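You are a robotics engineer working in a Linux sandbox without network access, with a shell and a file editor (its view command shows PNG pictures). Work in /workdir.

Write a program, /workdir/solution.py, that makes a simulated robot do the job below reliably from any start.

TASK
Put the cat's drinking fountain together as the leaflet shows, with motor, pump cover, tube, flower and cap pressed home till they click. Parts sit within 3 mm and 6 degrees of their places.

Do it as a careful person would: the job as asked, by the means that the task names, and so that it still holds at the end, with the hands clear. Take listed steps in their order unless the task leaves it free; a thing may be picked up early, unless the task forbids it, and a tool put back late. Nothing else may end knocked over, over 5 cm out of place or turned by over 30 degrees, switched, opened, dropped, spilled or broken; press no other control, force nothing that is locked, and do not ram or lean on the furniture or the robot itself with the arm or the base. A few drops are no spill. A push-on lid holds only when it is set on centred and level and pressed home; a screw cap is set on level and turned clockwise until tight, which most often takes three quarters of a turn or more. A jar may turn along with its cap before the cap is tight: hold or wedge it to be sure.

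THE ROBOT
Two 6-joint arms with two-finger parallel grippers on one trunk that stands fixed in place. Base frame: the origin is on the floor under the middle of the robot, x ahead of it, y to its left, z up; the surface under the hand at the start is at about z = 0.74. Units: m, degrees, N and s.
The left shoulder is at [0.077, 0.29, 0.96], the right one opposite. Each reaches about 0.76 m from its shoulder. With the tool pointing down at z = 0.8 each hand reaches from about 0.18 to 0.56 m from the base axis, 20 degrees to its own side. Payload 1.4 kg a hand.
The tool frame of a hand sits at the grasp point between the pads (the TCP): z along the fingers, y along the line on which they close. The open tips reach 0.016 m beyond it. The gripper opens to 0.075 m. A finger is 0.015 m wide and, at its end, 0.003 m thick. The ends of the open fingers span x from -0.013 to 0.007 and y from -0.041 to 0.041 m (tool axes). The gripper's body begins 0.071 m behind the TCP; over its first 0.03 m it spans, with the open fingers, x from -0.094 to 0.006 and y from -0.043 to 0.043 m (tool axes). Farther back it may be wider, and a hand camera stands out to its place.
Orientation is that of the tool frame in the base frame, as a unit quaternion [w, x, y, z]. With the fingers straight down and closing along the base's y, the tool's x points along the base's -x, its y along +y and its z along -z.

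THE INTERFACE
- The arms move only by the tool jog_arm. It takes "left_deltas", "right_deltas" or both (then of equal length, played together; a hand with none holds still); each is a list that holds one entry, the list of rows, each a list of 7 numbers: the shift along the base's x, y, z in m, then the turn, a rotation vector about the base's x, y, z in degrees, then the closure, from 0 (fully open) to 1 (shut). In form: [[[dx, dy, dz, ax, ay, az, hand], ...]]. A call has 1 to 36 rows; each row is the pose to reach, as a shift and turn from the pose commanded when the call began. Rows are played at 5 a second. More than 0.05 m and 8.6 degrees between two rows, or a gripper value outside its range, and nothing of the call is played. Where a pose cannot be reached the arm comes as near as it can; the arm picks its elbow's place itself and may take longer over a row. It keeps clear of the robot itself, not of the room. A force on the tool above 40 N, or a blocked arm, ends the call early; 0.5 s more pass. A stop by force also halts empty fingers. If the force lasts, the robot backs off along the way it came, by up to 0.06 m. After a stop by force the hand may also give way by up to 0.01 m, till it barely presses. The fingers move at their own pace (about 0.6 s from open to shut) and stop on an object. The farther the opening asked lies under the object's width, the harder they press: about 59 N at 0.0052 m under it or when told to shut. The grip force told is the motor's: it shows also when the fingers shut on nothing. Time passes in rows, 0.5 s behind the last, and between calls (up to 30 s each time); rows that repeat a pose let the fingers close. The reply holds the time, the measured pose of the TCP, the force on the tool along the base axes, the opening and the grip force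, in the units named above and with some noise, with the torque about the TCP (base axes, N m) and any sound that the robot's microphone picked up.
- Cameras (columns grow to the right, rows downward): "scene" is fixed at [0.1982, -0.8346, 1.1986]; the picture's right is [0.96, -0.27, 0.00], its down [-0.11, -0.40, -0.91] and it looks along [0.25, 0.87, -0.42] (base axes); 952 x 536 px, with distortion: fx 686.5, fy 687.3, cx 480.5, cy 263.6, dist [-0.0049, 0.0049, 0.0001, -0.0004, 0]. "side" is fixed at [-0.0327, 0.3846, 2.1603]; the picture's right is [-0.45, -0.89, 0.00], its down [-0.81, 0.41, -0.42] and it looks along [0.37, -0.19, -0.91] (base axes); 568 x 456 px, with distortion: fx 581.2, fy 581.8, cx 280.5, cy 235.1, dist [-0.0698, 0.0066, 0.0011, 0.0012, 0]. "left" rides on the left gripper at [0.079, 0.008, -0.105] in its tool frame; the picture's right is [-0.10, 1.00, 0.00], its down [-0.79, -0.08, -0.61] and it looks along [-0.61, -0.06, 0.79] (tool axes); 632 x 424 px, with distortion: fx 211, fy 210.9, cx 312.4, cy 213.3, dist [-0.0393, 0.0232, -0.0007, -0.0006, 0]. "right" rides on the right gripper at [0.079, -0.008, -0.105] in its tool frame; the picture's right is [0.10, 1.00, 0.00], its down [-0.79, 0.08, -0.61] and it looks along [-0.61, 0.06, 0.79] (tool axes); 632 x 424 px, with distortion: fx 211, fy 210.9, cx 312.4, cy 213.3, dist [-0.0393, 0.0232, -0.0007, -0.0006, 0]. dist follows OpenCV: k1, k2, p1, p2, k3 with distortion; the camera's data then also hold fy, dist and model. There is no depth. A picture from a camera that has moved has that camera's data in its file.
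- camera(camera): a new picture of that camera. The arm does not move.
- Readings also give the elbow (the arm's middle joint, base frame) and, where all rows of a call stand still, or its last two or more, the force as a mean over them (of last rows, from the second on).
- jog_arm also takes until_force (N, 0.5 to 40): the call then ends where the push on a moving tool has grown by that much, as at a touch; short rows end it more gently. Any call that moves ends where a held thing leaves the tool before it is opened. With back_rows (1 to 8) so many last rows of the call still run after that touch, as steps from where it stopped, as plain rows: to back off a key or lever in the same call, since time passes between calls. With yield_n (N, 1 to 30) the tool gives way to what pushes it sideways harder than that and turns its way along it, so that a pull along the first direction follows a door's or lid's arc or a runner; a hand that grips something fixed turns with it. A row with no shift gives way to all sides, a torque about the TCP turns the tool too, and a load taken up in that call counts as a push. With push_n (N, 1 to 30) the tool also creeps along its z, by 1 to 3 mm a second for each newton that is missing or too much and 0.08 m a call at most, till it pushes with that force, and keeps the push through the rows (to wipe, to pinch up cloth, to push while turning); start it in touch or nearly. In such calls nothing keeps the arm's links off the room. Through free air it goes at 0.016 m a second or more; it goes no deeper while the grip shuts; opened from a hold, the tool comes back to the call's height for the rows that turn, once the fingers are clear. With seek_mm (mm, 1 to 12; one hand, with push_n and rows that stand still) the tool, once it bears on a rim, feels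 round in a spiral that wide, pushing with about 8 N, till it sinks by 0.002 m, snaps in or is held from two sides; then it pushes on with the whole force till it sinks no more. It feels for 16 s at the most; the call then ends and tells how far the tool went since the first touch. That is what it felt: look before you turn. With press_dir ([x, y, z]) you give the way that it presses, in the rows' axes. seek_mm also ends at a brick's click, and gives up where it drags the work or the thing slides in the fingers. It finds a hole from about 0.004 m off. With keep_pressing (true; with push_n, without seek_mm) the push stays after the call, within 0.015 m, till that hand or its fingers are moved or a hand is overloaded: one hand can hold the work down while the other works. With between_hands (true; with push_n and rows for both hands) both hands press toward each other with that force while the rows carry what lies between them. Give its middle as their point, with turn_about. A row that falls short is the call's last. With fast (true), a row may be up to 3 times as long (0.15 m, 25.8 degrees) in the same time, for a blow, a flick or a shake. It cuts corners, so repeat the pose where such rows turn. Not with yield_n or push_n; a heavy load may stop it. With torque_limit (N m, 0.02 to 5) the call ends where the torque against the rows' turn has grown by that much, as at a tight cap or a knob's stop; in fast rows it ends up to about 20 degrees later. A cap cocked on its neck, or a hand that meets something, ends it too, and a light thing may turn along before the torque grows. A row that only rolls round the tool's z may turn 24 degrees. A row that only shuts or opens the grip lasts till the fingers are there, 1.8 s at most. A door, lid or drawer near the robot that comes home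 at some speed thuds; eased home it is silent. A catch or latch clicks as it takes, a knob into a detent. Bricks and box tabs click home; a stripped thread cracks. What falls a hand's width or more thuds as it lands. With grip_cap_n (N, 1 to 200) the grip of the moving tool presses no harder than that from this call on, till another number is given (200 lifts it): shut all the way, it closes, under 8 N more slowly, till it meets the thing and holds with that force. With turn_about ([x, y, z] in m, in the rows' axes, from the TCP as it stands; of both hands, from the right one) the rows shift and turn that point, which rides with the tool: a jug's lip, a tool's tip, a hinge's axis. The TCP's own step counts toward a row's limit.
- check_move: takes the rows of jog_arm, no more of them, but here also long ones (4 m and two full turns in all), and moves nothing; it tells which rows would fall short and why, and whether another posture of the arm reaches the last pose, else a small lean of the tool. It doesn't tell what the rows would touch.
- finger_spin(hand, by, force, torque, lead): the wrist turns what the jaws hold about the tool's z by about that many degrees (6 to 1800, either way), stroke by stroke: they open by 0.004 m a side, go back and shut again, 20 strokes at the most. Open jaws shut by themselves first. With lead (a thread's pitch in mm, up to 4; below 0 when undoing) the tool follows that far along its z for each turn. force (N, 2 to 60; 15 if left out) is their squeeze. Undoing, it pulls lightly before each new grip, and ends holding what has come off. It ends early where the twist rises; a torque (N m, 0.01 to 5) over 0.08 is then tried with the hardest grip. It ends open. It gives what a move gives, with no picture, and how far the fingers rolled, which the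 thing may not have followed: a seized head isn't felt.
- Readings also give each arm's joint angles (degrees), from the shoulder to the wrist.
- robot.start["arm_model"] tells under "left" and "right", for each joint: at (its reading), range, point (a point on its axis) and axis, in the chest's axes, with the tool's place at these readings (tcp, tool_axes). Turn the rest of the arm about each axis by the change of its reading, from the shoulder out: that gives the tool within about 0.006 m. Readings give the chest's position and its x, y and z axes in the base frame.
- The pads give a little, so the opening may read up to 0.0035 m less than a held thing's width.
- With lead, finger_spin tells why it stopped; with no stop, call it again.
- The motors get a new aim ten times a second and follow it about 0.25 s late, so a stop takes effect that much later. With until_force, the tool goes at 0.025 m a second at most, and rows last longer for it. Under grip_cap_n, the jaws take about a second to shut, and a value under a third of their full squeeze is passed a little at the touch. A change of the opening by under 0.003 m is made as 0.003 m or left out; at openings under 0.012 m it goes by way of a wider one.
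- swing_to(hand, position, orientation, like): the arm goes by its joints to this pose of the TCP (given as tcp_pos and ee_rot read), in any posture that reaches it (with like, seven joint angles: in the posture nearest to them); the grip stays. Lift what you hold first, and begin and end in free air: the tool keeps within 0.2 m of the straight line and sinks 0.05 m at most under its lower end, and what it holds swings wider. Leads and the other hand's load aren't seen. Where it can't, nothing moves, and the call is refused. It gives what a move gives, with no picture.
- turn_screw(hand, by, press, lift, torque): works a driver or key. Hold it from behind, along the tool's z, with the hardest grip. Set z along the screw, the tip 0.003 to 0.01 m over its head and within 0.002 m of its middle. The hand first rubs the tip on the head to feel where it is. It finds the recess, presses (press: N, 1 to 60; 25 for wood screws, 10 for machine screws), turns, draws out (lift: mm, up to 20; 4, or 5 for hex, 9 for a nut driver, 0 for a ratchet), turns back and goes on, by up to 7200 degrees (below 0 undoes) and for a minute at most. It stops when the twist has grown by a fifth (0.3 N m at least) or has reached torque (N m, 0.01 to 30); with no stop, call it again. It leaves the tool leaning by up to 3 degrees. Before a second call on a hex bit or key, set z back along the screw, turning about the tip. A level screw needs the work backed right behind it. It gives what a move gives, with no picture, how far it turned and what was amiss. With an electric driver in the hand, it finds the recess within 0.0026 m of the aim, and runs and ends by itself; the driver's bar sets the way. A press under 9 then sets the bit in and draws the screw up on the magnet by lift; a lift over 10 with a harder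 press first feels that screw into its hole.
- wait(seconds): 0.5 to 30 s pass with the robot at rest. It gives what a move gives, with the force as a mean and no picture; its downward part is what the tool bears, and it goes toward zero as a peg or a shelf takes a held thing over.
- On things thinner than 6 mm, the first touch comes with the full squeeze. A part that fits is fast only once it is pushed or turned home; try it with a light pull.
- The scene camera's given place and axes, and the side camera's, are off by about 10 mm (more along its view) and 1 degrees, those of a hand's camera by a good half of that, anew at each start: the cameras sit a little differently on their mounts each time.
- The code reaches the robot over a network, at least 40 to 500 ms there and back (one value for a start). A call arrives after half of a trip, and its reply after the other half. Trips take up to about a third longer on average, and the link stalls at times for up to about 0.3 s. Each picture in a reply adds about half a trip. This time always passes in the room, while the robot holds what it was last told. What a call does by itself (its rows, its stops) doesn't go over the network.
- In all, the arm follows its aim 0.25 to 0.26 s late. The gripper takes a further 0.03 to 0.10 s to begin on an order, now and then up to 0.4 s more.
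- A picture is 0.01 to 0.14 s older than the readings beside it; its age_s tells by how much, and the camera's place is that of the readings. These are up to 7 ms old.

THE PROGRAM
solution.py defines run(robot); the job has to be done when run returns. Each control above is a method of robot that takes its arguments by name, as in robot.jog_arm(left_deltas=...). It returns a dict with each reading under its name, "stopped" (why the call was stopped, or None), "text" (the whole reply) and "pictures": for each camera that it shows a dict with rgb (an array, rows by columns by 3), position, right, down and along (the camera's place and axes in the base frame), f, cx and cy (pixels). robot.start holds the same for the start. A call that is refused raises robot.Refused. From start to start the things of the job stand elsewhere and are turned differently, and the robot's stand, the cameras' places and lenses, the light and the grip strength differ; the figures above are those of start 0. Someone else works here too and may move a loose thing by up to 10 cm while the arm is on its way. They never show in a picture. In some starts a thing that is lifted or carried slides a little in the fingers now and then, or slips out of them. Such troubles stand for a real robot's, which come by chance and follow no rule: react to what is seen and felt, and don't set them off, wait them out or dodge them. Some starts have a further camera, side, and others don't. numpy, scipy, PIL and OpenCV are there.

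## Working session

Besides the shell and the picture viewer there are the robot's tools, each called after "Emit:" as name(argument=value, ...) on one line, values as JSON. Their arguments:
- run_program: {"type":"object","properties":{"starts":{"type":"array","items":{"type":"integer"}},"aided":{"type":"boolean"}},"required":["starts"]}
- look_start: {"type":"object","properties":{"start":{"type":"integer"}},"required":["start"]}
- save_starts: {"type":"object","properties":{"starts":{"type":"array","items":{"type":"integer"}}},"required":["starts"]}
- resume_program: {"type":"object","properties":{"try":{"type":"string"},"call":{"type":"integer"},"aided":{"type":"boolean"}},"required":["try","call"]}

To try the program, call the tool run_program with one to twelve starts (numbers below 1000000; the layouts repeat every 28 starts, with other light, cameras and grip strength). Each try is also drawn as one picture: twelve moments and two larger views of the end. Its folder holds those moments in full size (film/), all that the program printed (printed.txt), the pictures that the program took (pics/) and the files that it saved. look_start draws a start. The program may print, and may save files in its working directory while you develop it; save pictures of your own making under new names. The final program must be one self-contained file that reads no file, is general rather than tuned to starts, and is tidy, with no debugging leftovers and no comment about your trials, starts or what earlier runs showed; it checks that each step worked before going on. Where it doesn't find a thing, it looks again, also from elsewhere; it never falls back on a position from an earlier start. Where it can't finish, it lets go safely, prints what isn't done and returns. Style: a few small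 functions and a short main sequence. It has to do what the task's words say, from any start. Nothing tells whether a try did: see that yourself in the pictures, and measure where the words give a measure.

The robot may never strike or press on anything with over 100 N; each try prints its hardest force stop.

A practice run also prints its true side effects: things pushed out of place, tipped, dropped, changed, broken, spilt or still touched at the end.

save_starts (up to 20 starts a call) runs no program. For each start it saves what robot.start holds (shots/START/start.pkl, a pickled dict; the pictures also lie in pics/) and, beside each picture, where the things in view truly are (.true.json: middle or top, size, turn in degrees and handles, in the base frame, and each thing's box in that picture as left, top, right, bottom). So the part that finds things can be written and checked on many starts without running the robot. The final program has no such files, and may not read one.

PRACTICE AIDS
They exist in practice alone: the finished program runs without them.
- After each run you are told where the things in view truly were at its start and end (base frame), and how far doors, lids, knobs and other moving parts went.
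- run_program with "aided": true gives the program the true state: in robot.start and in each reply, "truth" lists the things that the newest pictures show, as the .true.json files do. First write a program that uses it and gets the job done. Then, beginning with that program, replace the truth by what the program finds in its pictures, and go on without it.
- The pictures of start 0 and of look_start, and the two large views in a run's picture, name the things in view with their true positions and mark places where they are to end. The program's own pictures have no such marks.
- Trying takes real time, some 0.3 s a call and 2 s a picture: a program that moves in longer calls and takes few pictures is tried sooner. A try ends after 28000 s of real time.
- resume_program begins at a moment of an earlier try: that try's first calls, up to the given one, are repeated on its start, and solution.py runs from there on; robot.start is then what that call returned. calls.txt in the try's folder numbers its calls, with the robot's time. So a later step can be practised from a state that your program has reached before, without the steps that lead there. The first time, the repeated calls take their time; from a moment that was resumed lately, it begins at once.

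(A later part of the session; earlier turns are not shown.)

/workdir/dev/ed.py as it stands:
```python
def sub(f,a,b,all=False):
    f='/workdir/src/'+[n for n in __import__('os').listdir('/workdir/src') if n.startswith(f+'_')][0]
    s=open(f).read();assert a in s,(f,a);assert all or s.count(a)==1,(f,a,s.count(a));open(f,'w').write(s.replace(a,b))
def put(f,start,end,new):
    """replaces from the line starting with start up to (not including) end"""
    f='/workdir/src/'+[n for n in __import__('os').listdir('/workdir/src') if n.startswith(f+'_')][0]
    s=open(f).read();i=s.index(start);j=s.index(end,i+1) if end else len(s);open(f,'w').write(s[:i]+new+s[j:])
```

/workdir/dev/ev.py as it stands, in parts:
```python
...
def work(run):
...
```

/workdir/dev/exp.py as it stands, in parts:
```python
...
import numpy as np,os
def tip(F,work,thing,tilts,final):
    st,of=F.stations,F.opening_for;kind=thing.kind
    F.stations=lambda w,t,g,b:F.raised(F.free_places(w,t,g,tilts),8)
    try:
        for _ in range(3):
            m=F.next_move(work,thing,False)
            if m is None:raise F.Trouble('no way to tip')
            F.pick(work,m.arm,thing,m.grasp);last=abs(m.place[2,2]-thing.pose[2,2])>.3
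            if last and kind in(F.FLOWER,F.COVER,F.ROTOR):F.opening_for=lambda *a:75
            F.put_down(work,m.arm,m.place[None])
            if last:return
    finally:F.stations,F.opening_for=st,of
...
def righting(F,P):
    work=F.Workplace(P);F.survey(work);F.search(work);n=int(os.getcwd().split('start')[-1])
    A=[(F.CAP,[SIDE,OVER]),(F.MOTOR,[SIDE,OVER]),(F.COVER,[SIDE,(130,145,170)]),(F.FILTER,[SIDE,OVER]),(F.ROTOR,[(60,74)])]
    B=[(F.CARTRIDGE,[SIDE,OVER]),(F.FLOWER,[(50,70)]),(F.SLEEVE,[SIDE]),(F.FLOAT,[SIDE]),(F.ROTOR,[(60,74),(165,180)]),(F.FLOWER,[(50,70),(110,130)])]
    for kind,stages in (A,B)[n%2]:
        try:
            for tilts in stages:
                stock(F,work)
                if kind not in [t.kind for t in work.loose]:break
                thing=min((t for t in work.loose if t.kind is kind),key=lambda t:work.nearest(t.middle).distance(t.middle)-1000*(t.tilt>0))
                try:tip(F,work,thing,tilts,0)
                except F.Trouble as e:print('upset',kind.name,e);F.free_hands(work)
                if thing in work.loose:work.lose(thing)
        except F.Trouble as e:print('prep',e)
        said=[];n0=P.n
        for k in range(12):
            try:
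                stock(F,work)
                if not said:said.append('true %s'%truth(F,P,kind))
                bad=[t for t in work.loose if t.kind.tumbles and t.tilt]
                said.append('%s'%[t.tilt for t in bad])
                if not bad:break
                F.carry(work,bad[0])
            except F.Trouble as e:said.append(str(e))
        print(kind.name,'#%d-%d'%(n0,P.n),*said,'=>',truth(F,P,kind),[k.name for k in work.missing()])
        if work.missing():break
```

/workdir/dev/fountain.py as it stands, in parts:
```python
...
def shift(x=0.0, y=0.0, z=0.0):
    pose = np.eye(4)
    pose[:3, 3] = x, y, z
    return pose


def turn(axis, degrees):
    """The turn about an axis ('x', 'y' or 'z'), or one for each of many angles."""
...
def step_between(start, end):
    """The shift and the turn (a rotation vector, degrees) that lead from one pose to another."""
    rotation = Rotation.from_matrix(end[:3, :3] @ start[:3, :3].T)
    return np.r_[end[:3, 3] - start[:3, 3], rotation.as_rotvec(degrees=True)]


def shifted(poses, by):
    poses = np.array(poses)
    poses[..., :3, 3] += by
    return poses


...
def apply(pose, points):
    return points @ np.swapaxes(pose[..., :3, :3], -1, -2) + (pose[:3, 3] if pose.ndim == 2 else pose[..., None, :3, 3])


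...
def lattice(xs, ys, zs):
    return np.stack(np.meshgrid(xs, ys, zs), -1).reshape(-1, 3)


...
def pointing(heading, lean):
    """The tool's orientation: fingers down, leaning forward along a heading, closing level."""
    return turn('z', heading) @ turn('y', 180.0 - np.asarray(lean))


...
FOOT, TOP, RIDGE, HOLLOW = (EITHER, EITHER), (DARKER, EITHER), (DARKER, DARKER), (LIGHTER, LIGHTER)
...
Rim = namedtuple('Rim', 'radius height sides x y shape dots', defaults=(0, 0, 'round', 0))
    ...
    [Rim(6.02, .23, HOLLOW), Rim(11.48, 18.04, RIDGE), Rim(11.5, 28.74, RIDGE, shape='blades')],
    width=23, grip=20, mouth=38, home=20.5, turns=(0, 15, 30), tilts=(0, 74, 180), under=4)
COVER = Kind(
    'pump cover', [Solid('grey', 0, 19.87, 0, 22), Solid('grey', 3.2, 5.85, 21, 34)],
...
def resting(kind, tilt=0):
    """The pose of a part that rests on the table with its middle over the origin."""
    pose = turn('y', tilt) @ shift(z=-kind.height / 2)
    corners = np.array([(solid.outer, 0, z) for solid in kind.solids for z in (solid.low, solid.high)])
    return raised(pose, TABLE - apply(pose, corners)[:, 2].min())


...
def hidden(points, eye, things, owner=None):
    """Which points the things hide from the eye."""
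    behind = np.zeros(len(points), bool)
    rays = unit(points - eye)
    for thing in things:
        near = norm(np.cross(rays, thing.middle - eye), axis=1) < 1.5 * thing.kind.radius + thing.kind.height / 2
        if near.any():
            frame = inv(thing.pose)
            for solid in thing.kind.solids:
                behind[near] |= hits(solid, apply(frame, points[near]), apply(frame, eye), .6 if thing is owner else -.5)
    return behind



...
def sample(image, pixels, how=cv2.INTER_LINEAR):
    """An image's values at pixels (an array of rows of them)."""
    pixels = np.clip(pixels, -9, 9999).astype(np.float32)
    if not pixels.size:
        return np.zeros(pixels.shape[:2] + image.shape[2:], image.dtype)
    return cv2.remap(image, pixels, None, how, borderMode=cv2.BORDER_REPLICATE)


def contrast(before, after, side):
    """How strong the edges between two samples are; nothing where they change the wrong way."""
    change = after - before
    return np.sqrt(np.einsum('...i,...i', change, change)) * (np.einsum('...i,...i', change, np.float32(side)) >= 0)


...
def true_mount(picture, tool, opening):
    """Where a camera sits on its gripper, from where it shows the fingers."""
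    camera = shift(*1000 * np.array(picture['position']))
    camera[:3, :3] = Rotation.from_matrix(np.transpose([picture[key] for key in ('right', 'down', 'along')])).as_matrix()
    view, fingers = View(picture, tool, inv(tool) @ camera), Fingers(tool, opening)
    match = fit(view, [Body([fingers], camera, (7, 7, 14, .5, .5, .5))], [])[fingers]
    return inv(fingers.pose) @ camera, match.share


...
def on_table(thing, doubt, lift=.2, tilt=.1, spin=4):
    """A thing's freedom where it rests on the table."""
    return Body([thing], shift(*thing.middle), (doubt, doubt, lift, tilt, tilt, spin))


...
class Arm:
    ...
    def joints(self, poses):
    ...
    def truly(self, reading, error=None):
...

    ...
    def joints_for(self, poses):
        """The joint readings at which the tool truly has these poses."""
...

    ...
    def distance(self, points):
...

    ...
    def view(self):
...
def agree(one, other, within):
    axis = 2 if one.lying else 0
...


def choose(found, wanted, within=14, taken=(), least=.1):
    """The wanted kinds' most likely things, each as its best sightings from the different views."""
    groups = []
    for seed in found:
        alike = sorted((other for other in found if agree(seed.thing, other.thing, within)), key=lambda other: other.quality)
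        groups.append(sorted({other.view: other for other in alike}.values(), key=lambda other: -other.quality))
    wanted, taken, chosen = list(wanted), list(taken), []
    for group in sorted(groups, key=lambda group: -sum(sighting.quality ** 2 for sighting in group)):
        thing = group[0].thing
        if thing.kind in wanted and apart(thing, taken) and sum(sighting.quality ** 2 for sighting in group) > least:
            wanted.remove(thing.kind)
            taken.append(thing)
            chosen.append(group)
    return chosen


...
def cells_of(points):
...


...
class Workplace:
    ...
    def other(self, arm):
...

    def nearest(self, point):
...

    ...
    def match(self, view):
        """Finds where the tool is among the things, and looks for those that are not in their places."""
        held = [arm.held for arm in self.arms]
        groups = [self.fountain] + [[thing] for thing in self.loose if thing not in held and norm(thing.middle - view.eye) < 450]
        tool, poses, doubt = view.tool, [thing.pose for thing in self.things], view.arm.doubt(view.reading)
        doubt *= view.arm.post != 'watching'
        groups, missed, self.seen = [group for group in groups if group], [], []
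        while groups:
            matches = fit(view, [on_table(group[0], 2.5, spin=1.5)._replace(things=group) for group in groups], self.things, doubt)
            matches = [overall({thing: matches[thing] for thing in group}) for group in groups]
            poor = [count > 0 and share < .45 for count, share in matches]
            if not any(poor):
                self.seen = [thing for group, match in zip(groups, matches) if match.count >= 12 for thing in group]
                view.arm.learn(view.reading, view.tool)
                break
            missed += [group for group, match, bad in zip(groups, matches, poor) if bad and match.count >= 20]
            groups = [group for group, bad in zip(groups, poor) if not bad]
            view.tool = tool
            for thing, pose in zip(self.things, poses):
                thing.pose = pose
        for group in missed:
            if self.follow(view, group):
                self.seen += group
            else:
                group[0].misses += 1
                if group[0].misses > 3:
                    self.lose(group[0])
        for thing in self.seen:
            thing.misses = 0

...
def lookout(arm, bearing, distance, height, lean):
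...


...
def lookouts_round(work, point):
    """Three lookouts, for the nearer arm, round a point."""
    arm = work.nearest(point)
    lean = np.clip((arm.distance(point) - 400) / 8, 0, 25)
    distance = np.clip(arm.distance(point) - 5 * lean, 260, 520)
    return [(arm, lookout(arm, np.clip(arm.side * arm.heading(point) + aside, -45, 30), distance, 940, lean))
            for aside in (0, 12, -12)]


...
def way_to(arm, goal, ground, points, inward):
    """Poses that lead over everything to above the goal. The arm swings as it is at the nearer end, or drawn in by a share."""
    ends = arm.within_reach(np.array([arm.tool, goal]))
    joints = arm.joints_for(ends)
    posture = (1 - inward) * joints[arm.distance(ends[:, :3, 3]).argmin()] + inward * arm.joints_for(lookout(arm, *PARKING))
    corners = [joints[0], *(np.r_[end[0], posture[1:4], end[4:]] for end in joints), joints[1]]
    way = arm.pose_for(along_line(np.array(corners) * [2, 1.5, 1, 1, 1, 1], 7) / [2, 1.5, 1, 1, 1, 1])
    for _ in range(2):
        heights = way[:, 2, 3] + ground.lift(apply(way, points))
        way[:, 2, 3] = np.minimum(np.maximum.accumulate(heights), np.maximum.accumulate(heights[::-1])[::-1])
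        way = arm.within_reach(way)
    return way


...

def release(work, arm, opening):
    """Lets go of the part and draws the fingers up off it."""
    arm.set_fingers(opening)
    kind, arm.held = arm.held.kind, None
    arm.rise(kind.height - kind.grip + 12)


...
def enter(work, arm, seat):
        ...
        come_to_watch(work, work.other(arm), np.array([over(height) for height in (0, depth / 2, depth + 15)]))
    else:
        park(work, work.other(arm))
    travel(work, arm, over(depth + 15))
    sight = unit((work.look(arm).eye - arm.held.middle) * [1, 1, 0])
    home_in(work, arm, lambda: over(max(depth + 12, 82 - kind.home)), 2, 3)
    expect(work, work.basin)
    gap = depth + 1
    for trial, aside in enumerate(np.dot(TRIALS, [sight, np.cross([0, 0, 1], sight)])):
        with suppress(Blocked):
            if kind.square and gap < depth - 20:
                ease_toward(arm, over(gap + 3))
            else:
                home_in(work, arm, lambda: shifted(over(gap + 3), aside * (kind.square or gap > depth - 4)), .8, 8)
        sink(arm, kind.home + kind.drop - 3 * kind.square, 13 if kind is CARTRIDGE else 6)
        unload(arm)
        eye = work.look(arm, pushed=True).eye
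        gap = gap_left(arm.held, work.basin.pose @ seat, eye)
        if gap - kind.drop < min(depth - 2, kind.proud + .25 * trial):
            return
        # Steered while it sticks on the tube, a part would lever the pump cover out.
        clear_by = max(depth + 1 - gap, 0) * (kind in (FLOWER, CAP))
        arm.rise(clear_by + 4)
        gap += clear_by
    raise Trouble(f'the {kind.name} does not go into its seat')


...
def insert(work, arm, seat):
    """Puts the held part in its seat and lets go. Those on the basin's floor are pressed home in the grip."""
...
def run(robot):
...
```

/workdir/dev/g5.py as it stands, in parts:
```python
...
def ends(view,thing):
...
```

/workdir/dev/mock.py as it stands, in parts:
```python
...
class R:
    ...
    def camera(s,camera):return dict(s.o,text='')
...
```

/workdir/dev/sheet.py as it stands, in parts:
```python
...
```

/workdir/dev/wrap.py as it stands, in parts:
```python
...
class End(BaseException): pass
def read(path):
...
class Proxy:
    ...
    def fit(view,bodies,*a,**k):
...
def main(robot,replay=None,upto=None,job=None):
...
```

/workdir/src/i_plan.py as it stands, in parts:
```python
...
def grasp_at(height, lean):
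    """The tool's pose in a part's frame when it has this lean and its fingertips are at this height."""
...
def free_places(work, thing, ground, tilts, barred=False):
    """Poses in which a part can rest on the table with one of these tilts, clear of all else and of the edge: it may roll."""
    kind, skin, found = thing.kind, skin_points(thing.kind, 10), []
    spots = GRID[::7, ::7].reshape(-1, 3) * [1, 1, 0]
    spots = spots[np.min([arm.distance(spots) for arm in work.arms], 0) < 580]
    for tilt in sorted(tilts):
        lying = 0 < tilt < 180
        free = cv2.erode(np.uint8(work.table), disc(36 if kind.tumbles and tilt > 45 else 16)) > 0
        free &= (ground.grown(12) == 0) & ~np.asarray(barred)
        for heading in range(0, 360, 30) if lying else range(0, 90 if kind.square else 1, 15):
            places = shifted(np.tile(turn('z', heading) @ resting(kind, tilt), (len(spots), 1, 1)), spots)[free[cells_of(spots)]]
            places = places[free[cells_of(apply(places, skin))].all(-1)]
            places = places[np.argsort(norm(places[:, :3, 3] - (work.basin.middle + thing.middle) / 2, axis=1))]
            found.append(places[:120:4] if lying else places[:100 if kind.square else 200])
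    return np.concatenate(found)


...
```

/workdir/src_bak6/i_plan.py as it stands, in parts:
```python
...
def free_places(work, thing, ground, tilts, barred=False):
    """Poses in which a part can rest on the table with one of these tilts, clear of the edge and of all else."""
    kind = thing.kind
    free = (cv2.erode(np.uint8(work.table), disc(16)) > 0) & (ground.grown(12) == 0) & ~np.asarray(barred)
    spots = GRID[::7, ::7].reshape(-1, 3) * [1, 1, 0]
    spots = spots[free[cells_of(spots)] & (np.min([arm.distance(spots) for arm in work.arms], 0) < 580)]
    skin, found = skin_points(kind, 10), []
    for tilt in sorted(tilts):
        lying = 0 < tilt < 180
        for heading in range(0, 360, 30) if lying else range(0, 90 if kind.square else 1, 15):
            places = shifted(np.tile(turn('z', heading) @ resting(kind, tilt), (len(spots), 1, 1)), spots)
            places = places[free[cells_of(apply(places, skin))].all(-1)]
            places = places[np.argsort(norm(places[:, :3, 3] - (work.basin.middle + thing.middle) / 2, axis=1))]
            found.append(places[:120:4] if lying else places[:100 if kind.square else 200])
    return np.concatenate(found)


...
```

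```bash
cd /workdir/dev; python -c "import lab"; cat > lint.py <<'E'
import ast,re,collections,builtins
src=open('/workdir/dev/fountain.py').read();tree=ast.parse(src)
loads=collections.Counter()
for n in ast.walk(tree):
    if isinstance(n,ast.Name) and isinstance(n.ctx,ast.Load):loads[n.id]+=1
    if isinstance(n,ast.Attribute) and isinstance(n.ctx,ast.Load):loads[n.attr]+=1
defs=set()
for n in ast.walk(tree):
    if isinstance(n,(ast.FunctionDef,ast.ClassDef)):defs.add(n.name)
    if isinstance(n,ast.Name) and isinstance(n.ctx,ast.Store):defs.add(n.id)
    if isinstance(n,ast.Attribute) and isinstance(n.ctx,ast.Store):defs.add(n.attr)
    if isinstance(n,ast.alias):defs.add(n.asname or n.name)
    if isinstance(n,ast.arg):defs.add(n.arg)
    if isinstance(n,ast.ExceptHandler) and n.name:defs.add(n.name)
print('unused',sorted(d for d in defs if not loads[d]))
print('undefined',sorted({n.id for n in ast.walk(tree) if isinstance(n,ast.Name)}-defs-set(dir(builtins))))
for f in ast.walk(tree):
    if isinstance(f,ast.FunctionDef):
        used={n.id for n in ast.walk(f) if isinstance(n,ast.Name) and isinstance(n.ctx,ast.Load)}
        own={a.arg for a in f.args.args}|{n.id for n in ast.walk(f) if isinstance(n,ast.Name) and isinstance(n.ctx,ast.Store)}
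        if own-used-{'_','self'}:print('local',f.name,own-used-{'_','self'})
        if f.end_lineno-f.lineno>28:print('long function',f.name,f.end_lineno-f.lineno)
L=src.split('\n');print(len(L),'lines;',[sum(len(l)>w for l in L) for w in(120,125,130,135)])
for i,l in enumerate(L):
    if len(l)>130:print(i+1,len(l),l.strip()[:60])
E
python lint.py
```

```text
unused ['_', '__init__', 'run']
undefined []
long function rim_points 30
long function fit 46
long function next_move 33
local release {'work'}
long function enter 33
local edges {'eye'}
1988 lines; [37, 16, 5, 0]
174 131 [Rim(19.53, .38, HOLLOW), Rim(19.83, 23.53, (EITHER, LIGHTER
220 135 [Rim(79.86, 20.43, FOOT, shape='square'), Rim(79.84, .01, FO
498 133 across, along = (np.minimum(contrast(sample(view.smooth, pix
1190 131 matches = fit(view, [on_table(group[0], 2.5, spin=1.5)._repl
1456 133 tools = np.array([spot @ pointing(0, lean) @ turn('z', roll)
```

```bash
cd /workdir; grep -n '.\{121,\}' src/*.py | sed 's/^src\///'
```

```text
b_parts.py:28:    mark: tuple = ()        # what tells its ends apart: the height of one, and the radii of a dark and a plain ring on it
b_parts.py:64:     Rim(14.7, 16.7, HOLLOW, 50), Rim(17.91, 16.66, RIDGE, 50), Rim(17.21, 7.44, HOLLOW, 50), Rim(14.55, 8.11, RIDGE, 50),
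b_parts.py:69:    [Rim(19.53, .38, HOLLOW), Rim(19.83, 23.53, (EITHER, LIGHTER)), Rim(16.4, 28.96, (DARKER, LIGHTER)), Rim(6.83, 29.16, HOLLOW)],
b_parts.py:77:    [Rim(19.88, -.06, FOOT), Rim(19.8, 21.37, TOP), Rim(5.88, 22.05, HOLLOW), Rim(5.85, 32.96, TOP), Rim(3.15, 34.11, HOLLOW)],
b_parts.py:86:    [Rim(13.93, .7, RIDGE), Rim(14.07, 2.87, RIDGE), Rim(8.88, 75.14, TOP), Rim(6.06, 76.16, HOLLOW), Rim(7.2, 0, FOOT)],
b_parts.py:102:    [Rim(80.21, 13.2, FOOT, shape='square'), Rim(75.54, 18.34, RIDGE, shape='square'), Rim(70.6, 18.35, HOLLOW, shape='square'),
b_parts.py:115:    [Rim(79.86, 20.43, FOOT, shape='square'), Rim(79.84, .01, FOOT, shape='square'), Rim(10.02, 35.22, HOLLOW), Rim(13.94, 34.58, TOP),
b_parts.py:122:    tilts=(0, 47, 180), under=13, underside=(Rim(13.24, 0, FOOT), Rim(9.2, 0, FOOT), Rim(27.98, 15, FOOT, shape='petals')))
b_parts.py:157:        rims = [rim for rim in self.kind.rims if rim.shape != 'blades'] + [*self.kind.underside] if self.tilt else self.kind.rims
b_parts.py:252:                behind[near] |= hits(solid, apply(frame, points[near]), apply(frame, eye), .6 if thing is owner else -.5)
c_view.py:84:        bent = [x * stretch + 2 * p1 * x * y + p2 * (r + 2 * x * x), y * stretch + 2 * p2 * x * y + p1 * (r + 2 * y * y)]
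c_view.py:138:    across, along = (np.minimum(contrast(sample(view.smooth, pixels - 1.5 * way), sample(view.smooth, pixels + 1.5 * way), sign), .3)
c_view.py:196:    camera[:3, :3] = Rotation.from_matrix(np.transpose([picture[key] for key in ('right', 'down', 'along')])).as_matrix()
d_find.py:61:    return [np.float32(mask / mask.sum()) for mask in ((away < 0) & ~hole, (away >= 0) & (away < 4), (away > 4) & (away < 12))]
d_find.py:115:    return all(norm((thing.middle - other.middle)[:2]) > .9 * (thing.kind.radius + other.kind.radius) for other in others)
e_arm.py:43:        bend = np.arccos(np.clip((out ** 2 + up ** 2 - UPPER_ARM ** 2 - FOREARM ** 2) / (2 * UPPER_ARM * FOREARM), -1, 1))
e_arm.py:52:        return (shift(*self.base) @ turn('z', -self.side * swing) @ shift(x=20) @ turn('y', shoulder) @ shift(z=UPPER_ARM)
e_arm.py:95:        return np.transpose([step_between(tool, self.truly(reading, self.error + .01 * way)) / .01 for way in np.eye(9)])
e_arm.py:101:        return np.sqrt(np.diag(effect @ self.error_spread @ effect.T)) + np.repeat([1.3 + .06 * tipped, .2 + .016 * tipped], 3)
e_arm.py:142:            self.mount, self.mount_share = max((self.mount, self.mount_share), true_mount(picture, self.reading, self.width),
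e_arm.py:158:            deltas = [[*(step_between(rows[first], row) / [1000, 1000, 1000, 1, 1, 1]).tolist(), 1 - self.opening / WIDEST]
f_survey.py:16:    return one.kind is other.kind and one.tilt == other.tilt and turned_alike and norm(one.middle - other.middle) < within
f_survey.py:23:        alike = sorted((other for other in found if agree(seed.thing, other.thing, within)), key=lambda other: other.quality)
g_clear.py:22:    wrist = np.r_[lattice([-78, -10], [-30, 30], [-110, -160, -200, -240]), lattice([-140, -110], [-35, 0, 35], [-135, -195])]
h_world.py:94:        groups = [self.fountain] + [[thing] for thing in self.loose if thing not in held and norm(thing.middle - view.eye) < 450]
h_world.py:99:            matches = fit(view, [on_table(group[0], 2.5, spin=1.5)._replace(things=group) for group in groups], self.things, doubt)
i_plan.py:63:    """Poses in which a part can rest on the table with one of these tilts, clear of all else and of the edge: it may roll."""
i_plan.py:72:            places = shifted(np.tile(turn('z', heading) @ resting(kind, tilt), (len(spots), 1, 1)), spots)[free[cells_of(spots)]]
i_plan.py:192:    grasps = np.array([turn('z', wall) @ shift(along, side * 77.6) @ grasp_at(BASIN.grip, lean) for wall in range(0, 360, 90)
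i_plan.py:195:    cost = np.array([strain(arm, tools, ground, 30, 35) + strain(arm, shifted(tools, by), ground, 30, 35) for arm in work.arms])
i_plan.py:208:    tools = np.array([spot @ pointing(0, lean) @ turn('z', roll) @ shift(z=-TIP) for lean in range(20, 66, 5) for roll in (-90, 90)])
j_act.py:7:FIRST_TOUR = [PARKING, (-5, 310, 950, 5), (-35, 340, 950, 5), (-30, 490, 970, 22), (-3, 490, 970, 22), (22, 470, 970, 22)]
j_act.py:33:        tools = shift(*point) @ pointing(arm.heading(point), np.arange(45, -1, -5)) @ turn('z', roll) @ shift(25, 0, -80)
j_act.py:38:    """Poses that lead over everything to above the goal. The arm swings as it is at the nearer end, or drawn in by a share."""
j_act.py:41:    posture = (1 - inward) * joints[arm.distance(ends[:, :3, 3]).argmin()] + inward * arm.joints_for(lookout(arm, *PARKING))
j_act.py:225:    """Pushes straight down till the fountain's parts have clicked, and so many more. It gives up where it slides off."""
j_act.py:258:    """The grip by which the held part would count as upright, with its lowest point for a foot, if the tool stood so."""
```

```bash
cd /workdir/dev; cat > /tmp/e7.py <<'E'
from ed import *
sub('b',"# what tells its ends apart: the height of one, and the radii of a dark and a plain ring on it","# the height of the end that has a dark ring, that ring's radius and a plain one's")
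sub('b',"""     Rim(14.7, 16.7, HOLLOW, 50), Rim(17.91, 16.66, RIDGE, 50), Rim(17.21, 7.44, HOLLOW, 50), Rim(14.55, 8.11, RIDGE, 50),
     Rim(2.38, 49.41, RIDGE, -50)],""","""     Rim(14.7, 16.7, HOLLOW, 50), Rim(17.91, 16.66, RIDGE, 50), Rim(17.21, 7.44, HOLLOW, 50),
     Rim(14.55, 8.11, RIDGE, 50), Rim(2.38, 49.41, RIDGE, -50)],""")
sub('b',"(DARKER, LIGHTER)), Rim(6.83,","(DARKER, LIGHTER)),\n     Rim(6.83,")
sub('b',"Rim(5.85, 32.96, TOP), Rim(3.15,","Rim(5.85, 32.96, TOP),\n     Rim(3.15,")
sub('b',"Rim(6.06, 76.16, HOLLOW), Rim(7.2,","Rim(6.06, 76.16, HOLLOW),\n     Rim(7.2,")
sub('b',"""RIDGE, shape='square'), Rim(70.6, 18.35, HOLLOW, shape='square'),
     Rim(9.9,""","""RIDGE, shape='square'),
     Rim(70.6, 18.35, HOLLOW, shape='square'), Rim(9.9,""")
sub('b',"""Rim(10.02, 35.22, HOLLOW), Rim(13.94, 34.58, TOP),
     Rim(50.14""","""Rim(10.02, 35.22, HOLLOW),
     Rim(13.94, 34.58, TOP), Rim(50.14""")
sub('b',"""turns=(0, 15, 30),
    tilts=(0, 47, 180), under=13, underside""","""turns=(0, 15, 30), tilts=(0, 47, 180),
    under=13, underside""")
sub('b',"""        rims = [rim for rim in self.kind.rims if rim.shape != 'blades'] + [*self.kind.underside] if self.tilt else self.kind.rims
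""","""        rims = self.kind.rims
        if self.tilt > 0:
            rims = [rim for rim in rims if rim.shape != 'blades'] + [*self.kind.underside]
""")
sub('b',"""            frame = inv(thing.pose)
""","""            frame, slack = inv(thing.pose), .6 if thing is owner else -.5
""")
sub('b',"apply(frame, eye), .6 if thing is owner else -.5)","apply(frame, eye), slack)")
sub('c',"p2 * (r + 2 * x * x), y * stretch","p2 * (r + 2 * x * x),\n                y * stretch")
sub('c',"""    across, along = (np.minimum(contrast(sample(view.smooth, pixels - 1.5 * way), sample(view.smooth, pixels + 1.5 * way), sign), .3)
""","""    across, along = (np.minimum(contrast(*(sample(view.smooth, pixels + k * way) for k in (-1.5, 1.5)), sign), .3)
""")
sub('c',"""    camera = shift(*1000 * np.array(picture['position']))
    camera[:3, :3] = Rotation.from_matrix(np.transpose([picture[key] for key in ('right', 'down', 'along')])).as_matrix()
""","""    camera, axes = shift(*1000 * np.array(picture['position'])), [picture[key] for key in ('right', 'down', 'along')]
    camera[:3, :3] = Rotation.from_matrix(np.transpose(axes)).as_matrix()
""")
sub('d',"""    return [np.float32(mask / mask.sum()) for mask in ((away < 0) & ~hole, (away >= 0) & (away < 4), (away > 4) & (away < 12))]
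""","""    masks = (away < 0) & ~hole, (away >= 0) & (away < 4), (away > 4) & (away < 12)
    return [np.float32(mask / mask.sum()) for mask in masks]
""")
sub('d',"other.kind.radius) for other in others)","other.kind.radius)\n               for other in others)")
sub('e',"""        bend = np.arccos(np.clip((out ** 2 + up ** 2 - UPPER_ARM ** 2 - FOREARM ** 2) / (2 * UPPER_ARM * FOREARM), -1, 1))
""","""        stretch = (out ** 2 + up ** 2 - UPPER_ARM ** 2 - FOREARM ** 2) / (2 * UPPER_ARM * FOREARM)
        bend = np.arccos(np.clip(stretch, -1, 1))
""")
sub('e',"""@ turn('y', shoulder) @ shift(z=UPPER_ARM)
                @ turn('y', elbow - ELBOW_BEND) @ shift(z=FOREARM) @ turn('y', pitch + ELBOW_BEND) @ shift(z=WRIST)
""","""@ turn('y', shoulder)
                @ shift(z=UPPER_ARM) @ turn('y', elbow - ELBOW_BEND) @ shift(z=FOREARM)
                @ turn('y', pitch + ELBOW_BEND) @ shift(z=WRIST)
""")
sub('e',"self.error + .01 * way)) / .01 for way in np.eye(9)])","self.error + way)) / .01 for way in .01 * np.eye(9)])")
sub('e',"""        return np.transpose([step_between(tool, self.truly(reading, self.error + way)) / .01 for way in .01 * np.eye(9)])""","""        steps = [step_between(tool, self.truly(reading, self.error + .01 * way)) for way in np.eye(9)]
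        return np.transpose(steps) / .01""")
sub('e',"""        return np.sqrt(np.diag(effect @ self.error_spread @ effect.T)) + np.repeat([1.3 + .06 * tipped, .2 + .016 * tipped], 3)""","""        play = np.repeat([1.3 + .06 * tipped, .2 + .016 * tipped], 3)
        return np.sqrt(np.diag(effect @ self.error_spread @ effect.T)) + play""")
sub('e',"""            self.mount, self.mount_share = max((self.mount, self.mount_share), true_mount(picture, self.reading, self.width),
                                               key=lambda entry: entry[1])
""","""            mount, share = true_mount(picture, self.reading, self.width)
            if share > self.mount_share:
                self.mount, self.mount_share = mount, share
""")
sub('e',"""            deltas = [[*(step_between(rows[first], row) / [1000, 1000, 1000, 1, 1, 1]).tolist(), 1 - self.opening / WIDEST]
                      for row in rows[first + 1:first + 37]]
""","""            steps = [step_between(rows[first], row) / [1000, 1000, 1000, 1, 1, 1] for row in rows[first + 1:first + 37]]
            deltas = [[*step.tolist(), 1 - self.opening / WIDEST] for step in steps]
""")
sub('f',"""    return one.kind is other.kind and one.tilt == other.tilt and turned_alike and norm(one.middle - other.middle) < within""","""    return (one.kind is other.kind and one.tilt == other.tilt and turned_alike
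            and norm(one.middle - other.middle) < within)""")
sub('f',"""    groups = []
    for seed in found:
        alike = sorted((other for other in found if agree(seed.thing, other.thing, within)), key=lambda other: other.quality)
""","""    groups, ranked = [], sorted(found, key=lambda other: other.quality)
    for seed in found:
        alike = [other for other in ranked if agree(seed.thing, other.thing, within)]
""")
sub('g',"-200, -240]), lattice([-140","-200, -240]),\n                  lattice([-140")
sub('h',"""        groups = [self.fountain] + [[thing] for thing in self.loose if thing not in held and norm(thing.middle - view.eye) < 450]
""","""        near = [[thing] for thing in self.loose if thing not in held and norm(thing.middle - view.eye) < 450]
""")
sub('h',"[group for group in groups if group], [], []","[group for group in [self.fountain] + near if group], [], []")
sub('h',"""            matches = fit(view, [on_table(group[0], 2.5, spin=1.5)._replace(things=group) for group in groups], self.things, doubt)
""","""            bodies = [on_table(group[0], 2.5, spin=1.5)._replace(things=group) for group in groups]
            matches = fit(view, bodies, self.things, doubt)
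""")
sub('i',"Poses in which a part can rest on the table with one of these tilts, clear of all else and of the edge: it may roll.","Poses in which a part can rest on the table with one of these tilts, clear of the edge and of all else.")
sub('i',"""        for heading in range(0, 360, 30) if lying else range(0, 90 if kind.square else 1, 15):
            places = shifted(np.tile(turn('z', heading) @ resting(kind, tilt), (len(spots), 1, 1)), spots)[free[cells_of(spots)]]
""","""        open_spots = spots[free[cells_of(spots)]]
        for heading in range(0, 360, 30) if lying else range(0, 90 if kind.square else 1, 15):
            places = shifted(np.tile(turn('z', heading) @ resting(kind, tilt), (len(open_spots), 1, 1)), open_spots)
""")
sub('i',"""grasp_at(BASIN.grip, lean) for wall in range(0, 360, 90)
                       for side in (-1, 1) for along in range(-45, 46, 15) for lean in range(0, 41, 5)])""","""grasp_at(BASIN.grip, lean)
                       for wall in range(0, 360, 90) for side in (-1, 1) for along in range(-45, 46, 15)
                       for lean in range(0, 41, 5)])""")
sub('i',"ground, 30, 35) for arm in work.arms])","ground, 30, 35)\n                     for arm in work.arms])")
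sub('i',"shift(z=-TIP) for lean in range(20, 66, 5)","shift(z=-TIP)\n                      for lean in range(20, 66, 5)")
sub('j',"(-3, 490, 970, 22), (22, 470","(-3, 490, 970, 22),\n              (22, 470")
sub('j',"""    arm = work.nearest(point)
    for roll in (0, 60, -60):
        tools = shift(*point) @ pointing(arm.heading(point), np.arange(45, -1, -5)) @ turn""","""    arm, leans = work.nearest(point), np.arange(45, -1, -5)
    for roll in (0, 60, -60):
        tools = shift(*point) @ pointing(arm.heading(point), leans) @ turn""")
sub('j',"Poses that lead over everything to above the goal. The arm swings as it is at the nearer end, or drawn in by a share.","Poses that lead over everything to above the goal. The arm swings as at the nearer end, drawn in by a share.")
sub('j',"""    joints = arm.joints_for(ends)
    posture = (1 - inward) * joints[arm.distance(ends[:, :3, 3]).argmin()] + inward * arm.joints_for(lookout(arm, *PARKING))
""","""    joints, parked = arm.joints_for(ends), arm.joints_for(lookout(arm, *PARKING))
    posture = (1 - inward) * joints[arm.distance(ends[:, :3, 3]).argmin()] + inward * parked
""")
sub('j',"Pushes straight down till the fountain's parts have clicked, and so many more. It gives up where it slides off.","Pushes straight down till the fountain's parts have clicked, and so many more, or till it slides off.")
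sub('j',"The grip by which the held part would count as upright, with its lowest point for a foot, if the tool stood so.","The grip that takes the held part for upright, with its lowest point for a foot, if the tool stood so.")
sub('j',"def release(work, arm,","def release(arm,")
sub('j',"release(work, arm,","release(arm,",all=True)
sub('j',"TRIALS","ASIDE",all=True)
sub('j',"for trial, aside in enumerate","for attempt, aside in enumerate")
sub('j',".25 * trial",".25 * attempt")
E
PYTHONPATH=.:$PYTHONPATH python /tmp/e7.py; python -c "import lab"; python lint.py; grep -n '.\{121,\}' ../src/*.py; cat replay.py
```

```text
unused ['_', '__init__', 'run']
undefined []
long function rim_points 30
long function fit 46
long function next_move 33
long function enter 33
local edges {'eye'}
long function match 29
2009 lines; [1, 0, 0, 0]
../src/b_parts.py:106:     Rim(70.6, 18.35, HOLLOW, shape='square'), Rim(9.9, 26.56, HOLLOW), Rim(13.93, 26.19, TOP), Rim(13.67, 2.47, HOLLOW)]
from lab import *
import wrap,io
def replay(run,upto=None,out=None):
    """re-runs the program on a logged try; returns (workplace, last view, proxy)"""
    P=wrap.Proxy(None,'/workdir/runs/%s/log.pkl'%run,upto,None);S=wrap.instrument(F,P,out or io.StringIO())
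    try: F.run(P)
    except wrap.End as e: print(e)
    except Trouble as e: print('Trouble',e)
    return S.get('w'),S.get('view'),P
```

```bash
cd /workdir/dev; python - <<'E'
from ed import *
sub('b',"Rim(13.93, 26.19, TOP), Rim(13.67,","Rim(13.93, 26.19, TOP),\n     Rim(13.67,")
E
cat > same.py <<'E'
# replays logged runs and tells whether the program would make the same calls
from lab import *
import wrap
from multiprocessing import Pool
def job(run):
    class P(wrap.Proxy):
        def __getattr__(s,name):
            def call(**kw):
                s.n+=1;e=next(s.old,None)
                if e is None or e[0]!=name or set(kw)!=set(e[1]):raise wrap.End('differs at %d'%s.n)
                for k in kw:
                    if k.endswith('deltas') and (np.shape(kw[k])!=np.shape(e[1][k]) or abs(np.array(kw[k])-e[1][k]).max()>2e-4):raise wrap.End('rows differ at %d'%s.n)
                return e[2]
            return call
    p=P(None,'/workdir/runs/%s/log.pkl'%run,None,None)
    try:F.run(p)
    except wrap.End as e:return run,str(e)
    return run,'same',p.n
if __name__=='__main__':
    for r in Pool(2).imap(job,sys.argv[1:]):print(*r)
E
time timeout 560 python same.py 034_start62 034_start55 034_start58 034_start79
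```

```text
Trying again: the tube lies badly in the fingers
The fountain is put together.
Trying again: the cartridge is not where it was
Trying again: something has been moved
The fountain is put together.
Trying again: something has been moved
Trying again: the right arm was stopped
Trying again: something has been moved
The fountain is put together.
Trying again: the right hand met something
The fountain is put together.
034_start62 same 938
034_start55 same 970
034_start58 same 891
034_start79 same 802
real	2m33.548s
user	4m51.272s
sys	0m7.117s
```

```bash
cd /workdir/dev; python - <<'E'
s=open('exp.py').read()
s=s.replace("    for kind,stages in (A,B)[n%2]:","    A=[(F.FLOWER,[(84,92)]),(F.TUBE,[(0,)]),(F.ROTOR,[(74,),(150,165,180)]),(F.FLOWER,[(84,92),(130,150,170)])];B=A[::-1]\n    for kind,stages in (A,B)[n%2]:")
s=s.replace("def tip(F,work,thing,tilts,final):\n","def tip(F,work,thing,tilts,final):\n    gf=F.grasps_for\n")
open('exp.py','w').write(s)
E
cat > ../solution.py <<'E'
import sys
sys.path.insert(0,'/workdir/dev')
import wrap,exp
def run(robot): wrap.main(robot,job=exp.righting)
E
rm -rf ../src_bak6; cp -r ../src ../src_bak6
```

```text
(no output)
```

Emit:
run_program(starts=[45,46,47,58], aided=true)

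```text
start 45: the program ran to its end; ended at 1000 s after 380 calls; force stops 0; side effects: none; picture: runs/035_start45/film.png
truly, at the start (base frame, m): fountain basin middle [0.485, -0.021, 0.775], turned -103.0 degrees; pump rotor middle [0.335, 0.355, 0.754], turned 19.0 degrees; pump sleeve middle [0.368, 0.445, 0.756], turned 7.0 degrees; level float middle [0.38, -0.238, 0.749], turned -53.0 degrees; mineral cartridge middle [0.327, -0.184, 0.761], turned -19.0 degrees; filter holder middle [0.582, 0.345, 0.753], turned -68.0 degrees; carbon filter middle [0.322, -0.055, 0.748], turned -71.0 degrees; carbon filter middle [0.49, -0.193, 0.748], turned -172.0 degrees; carbon filter middle [0.552, -0.238, 0.748], turned 171.0 degrees; carbon filter middle [0.433, 0.192, 0.748], turned -155.0 degrees; drinking dish middle [0.567, -0.362, 0.757], turned -4.0 degrees; pump motor middle [0.347, 0.051, 0.755], turned -104.0 degrees; pump cover middle [0.338, 0.238, 0.757], turned 46.0 degrees; riser tube middle [0.337, 0.138, 0.752], turned 107.0 degrees; flower spout middle [0.365, -0.346, 0.753], turned 123.0 degrees; bubbler cap middle [0.344, -0.129, 0.748], turned -147.0 degrees
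truly, at the end (base frame, m): fountain basin middle [0.497, -0.019, 0.775], turned -103.0 degrees; pump rotor middle [0.525, -0.419, 0.755], turned 32.0 degrees; pump sleeve middle [0.368, 0.445, 0.756], turned 7.0 degrees; level float middle [0.38, -0.238, 0.749], turned -53.0 degrees; mineral cartridge middle [0.326, -0.184, 0.761], turned -19.0 degrees; filter holder middle [0.582, 0.345, 0.753], turned -68.0 degrees; carbon filter middle [0.322, -0.055, 0.748], turned -71.0 degrees; carbon filter middle [0.49, -0.193, 0.748], turned -172.0 degrees; carbon filter middle [0.552, -0.238, 0.748], turned 171.0 degrees; carbon filter middle [0.433, 0.192, 0.748], turned -155.0 degrees; drinking dish middle [0.659, -0.389, 0.757], turned -2.0 degrees; pump motor middle [0.347, 0.051, 0.755], turned -104.0 degrees; pump cover middle [0.338, 0.238, 0.757], turned 46.0 degrees; riser tube middle [0.316, 0.31, 0.778], turned -77.0 degrees; flower spout middle [0.422, -0.201, 0.753], turned 31.0 degrees; bubbler cap middle [0.344, -0.129, 0.748], turned -147.0 degrees
upset flower no way to tip
flower #58-67 true [(0, [576, -576, 753])] [] => [(0, [576, -576, 753])] []
rotor #152-260 true [(150, [459, -528, 763])] [180] [74] [74] [] => [(0, [525, -419, 755])] []
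tube #283-343 true [(0, [316, 310, 778])] [] => [(0, [316, 310, 778])] []
flower #370-380 true [(0, [422, -201, 753])] [] => [(0, [422, -201, 753])] []
calls 380 real 675 cpu 92

start 46: the program ran to its end; ended at 400 s after 151 calls; force stops 0; side effects: none; picture: runs/035_start46/film.png
truly, at the start (base frame, m): fountain basin middle [0.527, -0.088, 0.775], turned -91.0 degrees; pump rotor middle [0.376, 0.074, 0.754], turned 111.0 degrees; pump sleeve middle [0.446, 0.054, 0.756], turned -117.0 degrees; level float middle [0.395, -0.239, 0.749], turned 9.0 degrees; mineral cartridge middle [0.452, -0.255, 0.761], turned -177.0 degrees; filter holder middle [0.547, 0.258, 0.753], turned -81.0 degrees; carbon filter middle [0.438, -0.546, 0.748], turned 163.0 degrees; carbon filter middle [0.385, -0.041, 0.748], turned 100.0 degrees; carbon filter middle [0.56, -0.303, 0.748], turned -74.0 degrees; carbon filter middle [0.573, -0.23, 0.748], turned -156.0 degrees; drinking dish middle [0.635, -0.455, 0.757], turned -158.0 degrees; pump motor middle [0.371, -0.147, 0.755], turned -35.0 degrees; pump cover middle [0.4, 0.333, 0.757], turned -148.0 degrees; riser tube middle [0.365, 0.178, 0.752], turned 99.0 degrees; flower spout middle [0.373, -0.367, 0.753], turned 82.0 degrees; bubbler cap middle [0.408, -0.445, 0.748], turned 143.0 degrees
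truly, at the end (base frame, m): fountain basin middle [0.527, -0.088, 0.775], turned -91.0 degrees; pump rotor middle [0.376, 0.074, 0.754], turned 111.0 degrees; pump sleeve middle [0.446, 0.054, 0.756], turned -117.0 degrees; level float middle [0.395, -0.239, 0.749], turned 9.0 degrees; mineral cartridge middle [0.452, -0.255, 0.761], turned -177.0 degrees; filter holder middle [0.547, 0.258, 0.753], turned -81.0 degrees; carbon filter middle [0.438, -0.546, 0.748], turned 163.0 degrees; carbon filter middle [0.385, -0.041, 0.748], turned 100.0 degrees; carbon filter middle [0.56, -0.303, 0.748], turned -74.0 degrees; carbon filter middle [0.573, -0.23, 0.748], turned -156.0 degrees; drinking dish middle [0.635, -0.455, 0.757], turned -158.0 degrees; pump motor middle [0.371, -0.147, 0.755], turned -35.0 degrees; pump cover middle [0.4, 0.333, 0.757], turned -148.0 degrees; riser tube middle [0.347, 0.31, 0.778], turned -91.0 degrees; flower spout middle [0.376, -0.333, 0.753], turned 98.0 degrees; bubbler cap middle [0.408, -0.445, 0.748], turned 143.0 degrees
upset flower the flower lies badly in the fingers
flower #54-64 true [(0, [376, -333, 753])] [] => [(0, [376, -333, 753])] []
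tube #90-151 true [(0, [347, 310, 778])] [] => [(0, [347, 310, 778])] ['tube']
calls 151 real 285 cpu 50

start 47: the program ran to its end; ended at 2031 s after 528 calls; force stops 0; side effects: none; picture: runs/035_start47/film.png
truly, at the start (base frame, m): fountain basin middle [0.445, 0.089, 0.775], turned -4.0 degrees; pump rotor middle [0.371, 0.234, 0.754], turned -170.0 degrees; pump sleeve middle [0.438, 0.402, 0.756], turned -19.0 degrees; level float middle [0.424, -0.116, 0.749], turned 100.0 degrees; mineral cartridge middle [0.414, -0.032, 0.761], turned -8.0 degrees; filter holder middle [0.582, 0.445, 0.753], turned -80.0 degrees; carbon filter middle [0.287, 0.078, 0.748], turned 94.0 degrees; carbon filter middle [0.554, -0.127, 0.748], turned -6.0 degrees; carbon filter middle [0.534, -0.041, 0.748], turned 85.0 degrees; carbon filter middle [0.31, -0.049, 0.748], turned 37.0 degrees; drinking dish middle [0.618, -0.317, 0.757], turned 148.0 degrees; pump motor middle [0.434, 0.244, 0.755], turned -6.0 degrees; pump cover middle [0.529, 0.218, 0.757], turned 18.0 degrees; riser tube middle [0.382, 0.503, 0.752], turned -115.0 degrees; flower spout middle [0.417, -0.323, 0.753], turned 77.0 degrees; bubbler cap middle [0.361, -0.201, 0.748], turned 173.0 degrees
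truly, at the end (base frame, m): fountain basin middle [0.445, 0.089, 0.775], turned -4.0 degrees; pump rotor middle [0.371, 0.234, 0.754], turned -170.0 degrees; pump sleeve middle [0.438, 0.402, 0.756], turned -19.0 degrees; level float middle [0.424, -0.116, 0.749], turned 100.0 degrees; mineral cartridge middle [0.41, -0.028, 0.761], turned -7.0 degrees; filter holder middle [0.582, 0.445, 0.753], turned -80.0 degrees; carbon filter middle [0.287, 0.078, 0.748], turned 94.0 degrees; carbon filter middle [0.554, -0.127, 0.748], turned -6.0 degrees; carbon filter middle [0.539, -0.04, 0.748], turned 85.0 degrees; carbon filter middle [0.31, -0.049, 0.748], turned 37.0 degrees; drinking dish middle [0.618, -0.317, 0.757], turned 148.0 degrees; pump motor middle [0.434, 0.244, 0.755], turned -6.0 degrees; pump cover middle [0.529, 0.218, 0.757], turned 18.0 degrees; riser tube middle [0.382, 0.503, 0.752], turned -115.0 degrees; flower spout middle [0.507, -0.019, 0.758], turned 84.0 degrees; bubbler cap middle [0.361, -0.201, 0.748], turned 173.0 degrees
prep the flower is not where it was
flower #81-528 the flower is not where it was the flower is not where it was the flower is not where it was the flower is not where it was the flower is not where it was the flower is not where it was the flower is not where it was the flower is not where it was the flower is not where it was the flower is not where it was the flower is not where it was the flower is not where it was => [(47, [507, -19, 758])] ['flower']
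calls 528 real 1889 cpu 830

start 58: the program ran to its end; ended at 662 s after 267 calls; force stops 0; side effects: none; picture: runs/035_start58/film.png
truly, at the start (base frame, m): fountain basin middle [0.558, -0.034, 0.775], turned -94.0 degrees; pump rotor middle [0.375, 0.11, 0.754], turned -36.0 degrees; pump sleeve middle [0.506, 0.117, 0.756], turned -50.0 degrees; level float middle [0.389, 0.052, 0.749], turned 39.0 degrees; mineral cartridge middle [0.391, -0.053, 0.761], turned -22.0 degrees; filter holder middle [0.638, 0.303, 0.753], turned 89.0 degrees; carbon filter middle [0.457, -0.16, 0.748], turned 100.0 degrees; carbon filter middle [0.583, -0.17, 0.748], turned -171.0 degrees; carbon filter middle [0.499, -0.277, 0.748], turned -88.0 degrees; carbon filter middle [0.612, 0.106, 0.748], turned -46.0 degrees; drinking dish middle [0.591, -0.422, 0.757], turned 0.0 degrees; pump motor middle [0.387, -0.12, 0.755], turned -157.0 degrees; pump cover middle [0.415, 0.21, 0.757], turned 131.0 degrees; riser tube middle [0.454, 0.294, 0.752], turned -157.0 degrees; flower spout middle [0.422, -0.349, 0.753], turned 59.0 degrees; bubbler cap middle [0.366, -0.21, 0.748], turned 119.0 degrees
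truly, at the end (base frame, m): fountain basin middle [0.558, -0.034, 0.775], turned -94.0 degrees; pump rotor middle [0.428, 0.087, 0.755], turned 48.0 degrees; pump sleeve middle [0.506, 0.117, 0.756], turned -50.0 degrees; level float middle [0.389, 0.052, 0.749], turned 39.0 degrees; mineral cartridge middle [0.391, -0.053, 0.761], turned -22.0 degrees; filter holder middle [0.638, 0.303, 0.753], turned 89.0 degrees; carbon filter middle [0.457, -0.16, 0.748], turned 100.0 degrees; carbon filter middle [0.583, -0.17, 0.748], turned -171.0 degrees; carbon filter middle [0.499, -0.277, 0.748], turned -88.0 degrees; carbon filter middle [0.612, 0.106, 0.748], turned -46.0 degrees; drinking dish middle [0.591, -0.422, 0.757], turned 0.0 degrees; pump motor middle [0.387, -0.12, 0.755], turned -157.0 degrees; pump cover middle [0.415, 0.21, 0.757], turned 131.0 degrees; riser tube middle [0.347, 0.337, 0.778], turned 89.0 degrees; flower spout middle [0.374, -0.277, 0.753], turned 83.0 degrees; bubbler cap middle [0.366, -0.21, 0.748], turned 119.0 degrees
upset flower the flower lies badly in the fingers
flower #53-63 true [(0, [374, -277, 753])] [] => [(0, [374, -277, 753])] []
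tube #88-107 true [(0, [347, 337, 778])] [] => [(0, [347, 337, 778])] []
rotor #164-240 true [(180, [437, 309, 754])] [180] [74] [] => [(0, [428, 87, 755])] []
upset flower the flower is not where it was
upset flower no way to tip
flower #256-267 true [(0, [374, -277, 753])] [] => [(0, [374, -277, 753])] []
calls 267 real 465 cpu 73
```

```bash
cd /workdir/dev; cat mv.py | head -30; python mv.py 035_start45 2>&1 | tail -20 | cut -c1-160; grep "LOSE\|TROUBLE\|EXAMINE\|SEARCH\|plan\|follow" ../runs/035_start47/trace.txt | head -30 | cut -c1-160
```

```text
# when things that are not held move: mv.py RUN
import sys,wrap,numpy as np,re
run=sys.argv[1];last={};T=open('../runs/%s/trace.txt'%run).read().split('\n')
for n,(name,kw,o) in enumerate(wrap.read('/workdir/runs/%s/log.pkl'%run)):
    for u in o.get('truth') or []:
        if 'carbon' in u['name'] or u['name'] not in wrap.NAMES:continue
        c=1000*np.array(u['centre']);k=u['name']
        if k in last:
            m,c0,t0=last[k];held=min(np.linalg.norm(1000*np.array(L[h+'_tcp_pos'])-c) for h in('left','right'))<45 if 'left_tcp_pos' not in o else min(np.linalg.norm(1000*np.array(o[h+'_tcp_pos'])-c) for h in('left','right'))<45
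            if (np.linalg.norm(c-c0)>3 or abs(u['tilt']-t0)>8) and c[2]<775 and c0[2]<775 and not held:print(k,m,'->',n,c0,c,t0,u['tilt'])
        last[k]=(n,c,u['tilt'])
    if 'left_tcp_pos' in o:L=o
flower spout 46 -> 47 [ 540. -554.  770.] [ 576. -576.  753.] 83 0
drinking dish 190 -> 191 [ 567. -362.  757.] [ 659. -389.  757.] 0 0
flower spout 367 -> 368 [ 402. -163.  772.] [ 422. -201.  753.] 84 0
#26 SEARCH 
#26 SEARCH 
#26  plan right lean -25 r 358 joints [  9.  54.  83.  60. 106. -42.] to [495.5 -45.4 772.8] False
#39   follow rotor [370.1 235.8 754.5] -> [370.1 235.8 754.5] False true off [ 0.9 -1.8 -0.5]
#51   follow flower [483.6 -52.  758.8] -> [483.6 -52.  758.8] False true off [23.4 33.  -0.8]
#51 LOSE flower [483.6 -52.  758.8] true off [23.4 33.  -0.8]
#51 SEARCH 
#74 EXAMINE  flower[616.5 232.5 758.8]
#74 LOSE flower [616.5 232.5 758.8] true off [-109.5 -251.5   -0.8]
#81 TROUBLE Trouble the flower is not where it was
#81 SEARCH 
#107   follow filter [538.3 -41.9 748.4] -> [538.3 -41.9 748.4] False true off [ 0.7  1.9 -0.4]
#122 EXAMINE  flower[627.2   0.7 758.8]
#122 LOSE flower [627.2   0.7 758.8] true off [-120.2  -19.7   -0.8]
#131 TROUBLE Trouble the flower is not where it was
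#131 SEARCH 
#156 EXAMINE  flower[620.  230.2 758.8]
#156 LOSE flower [620.  230.2 758.8] true off [-113.  -249.2   -0.8]
#163 TROUBLE Trouble the flower is not where it was
#163 SEARCH 
#193 EXAMINE  flower[624.   -0.  758.8]
#193 LOSE flower [624.   -0.  758.8] true off [-117.   -19.    -0.8]
#200 TROUBLE Trouble the flower is not where it was
#200 SEARCH 
#227 EXAMINE  flower[616.  252.3 758.8]
#227 LOSE flower [616.  252.3 758.8] true off [-109.  -271.3   -0.8]
#234 TROUBLE Trouble the flower is not where it was
#234 SEARCH 
#248   follow filter [537.7 -43.  748.5] -> [537.7 -43.  748.5] False true off [ 1.3  3.  -0.5]
#277 EXAMINE  flower[622.   76.9 758.8]
```

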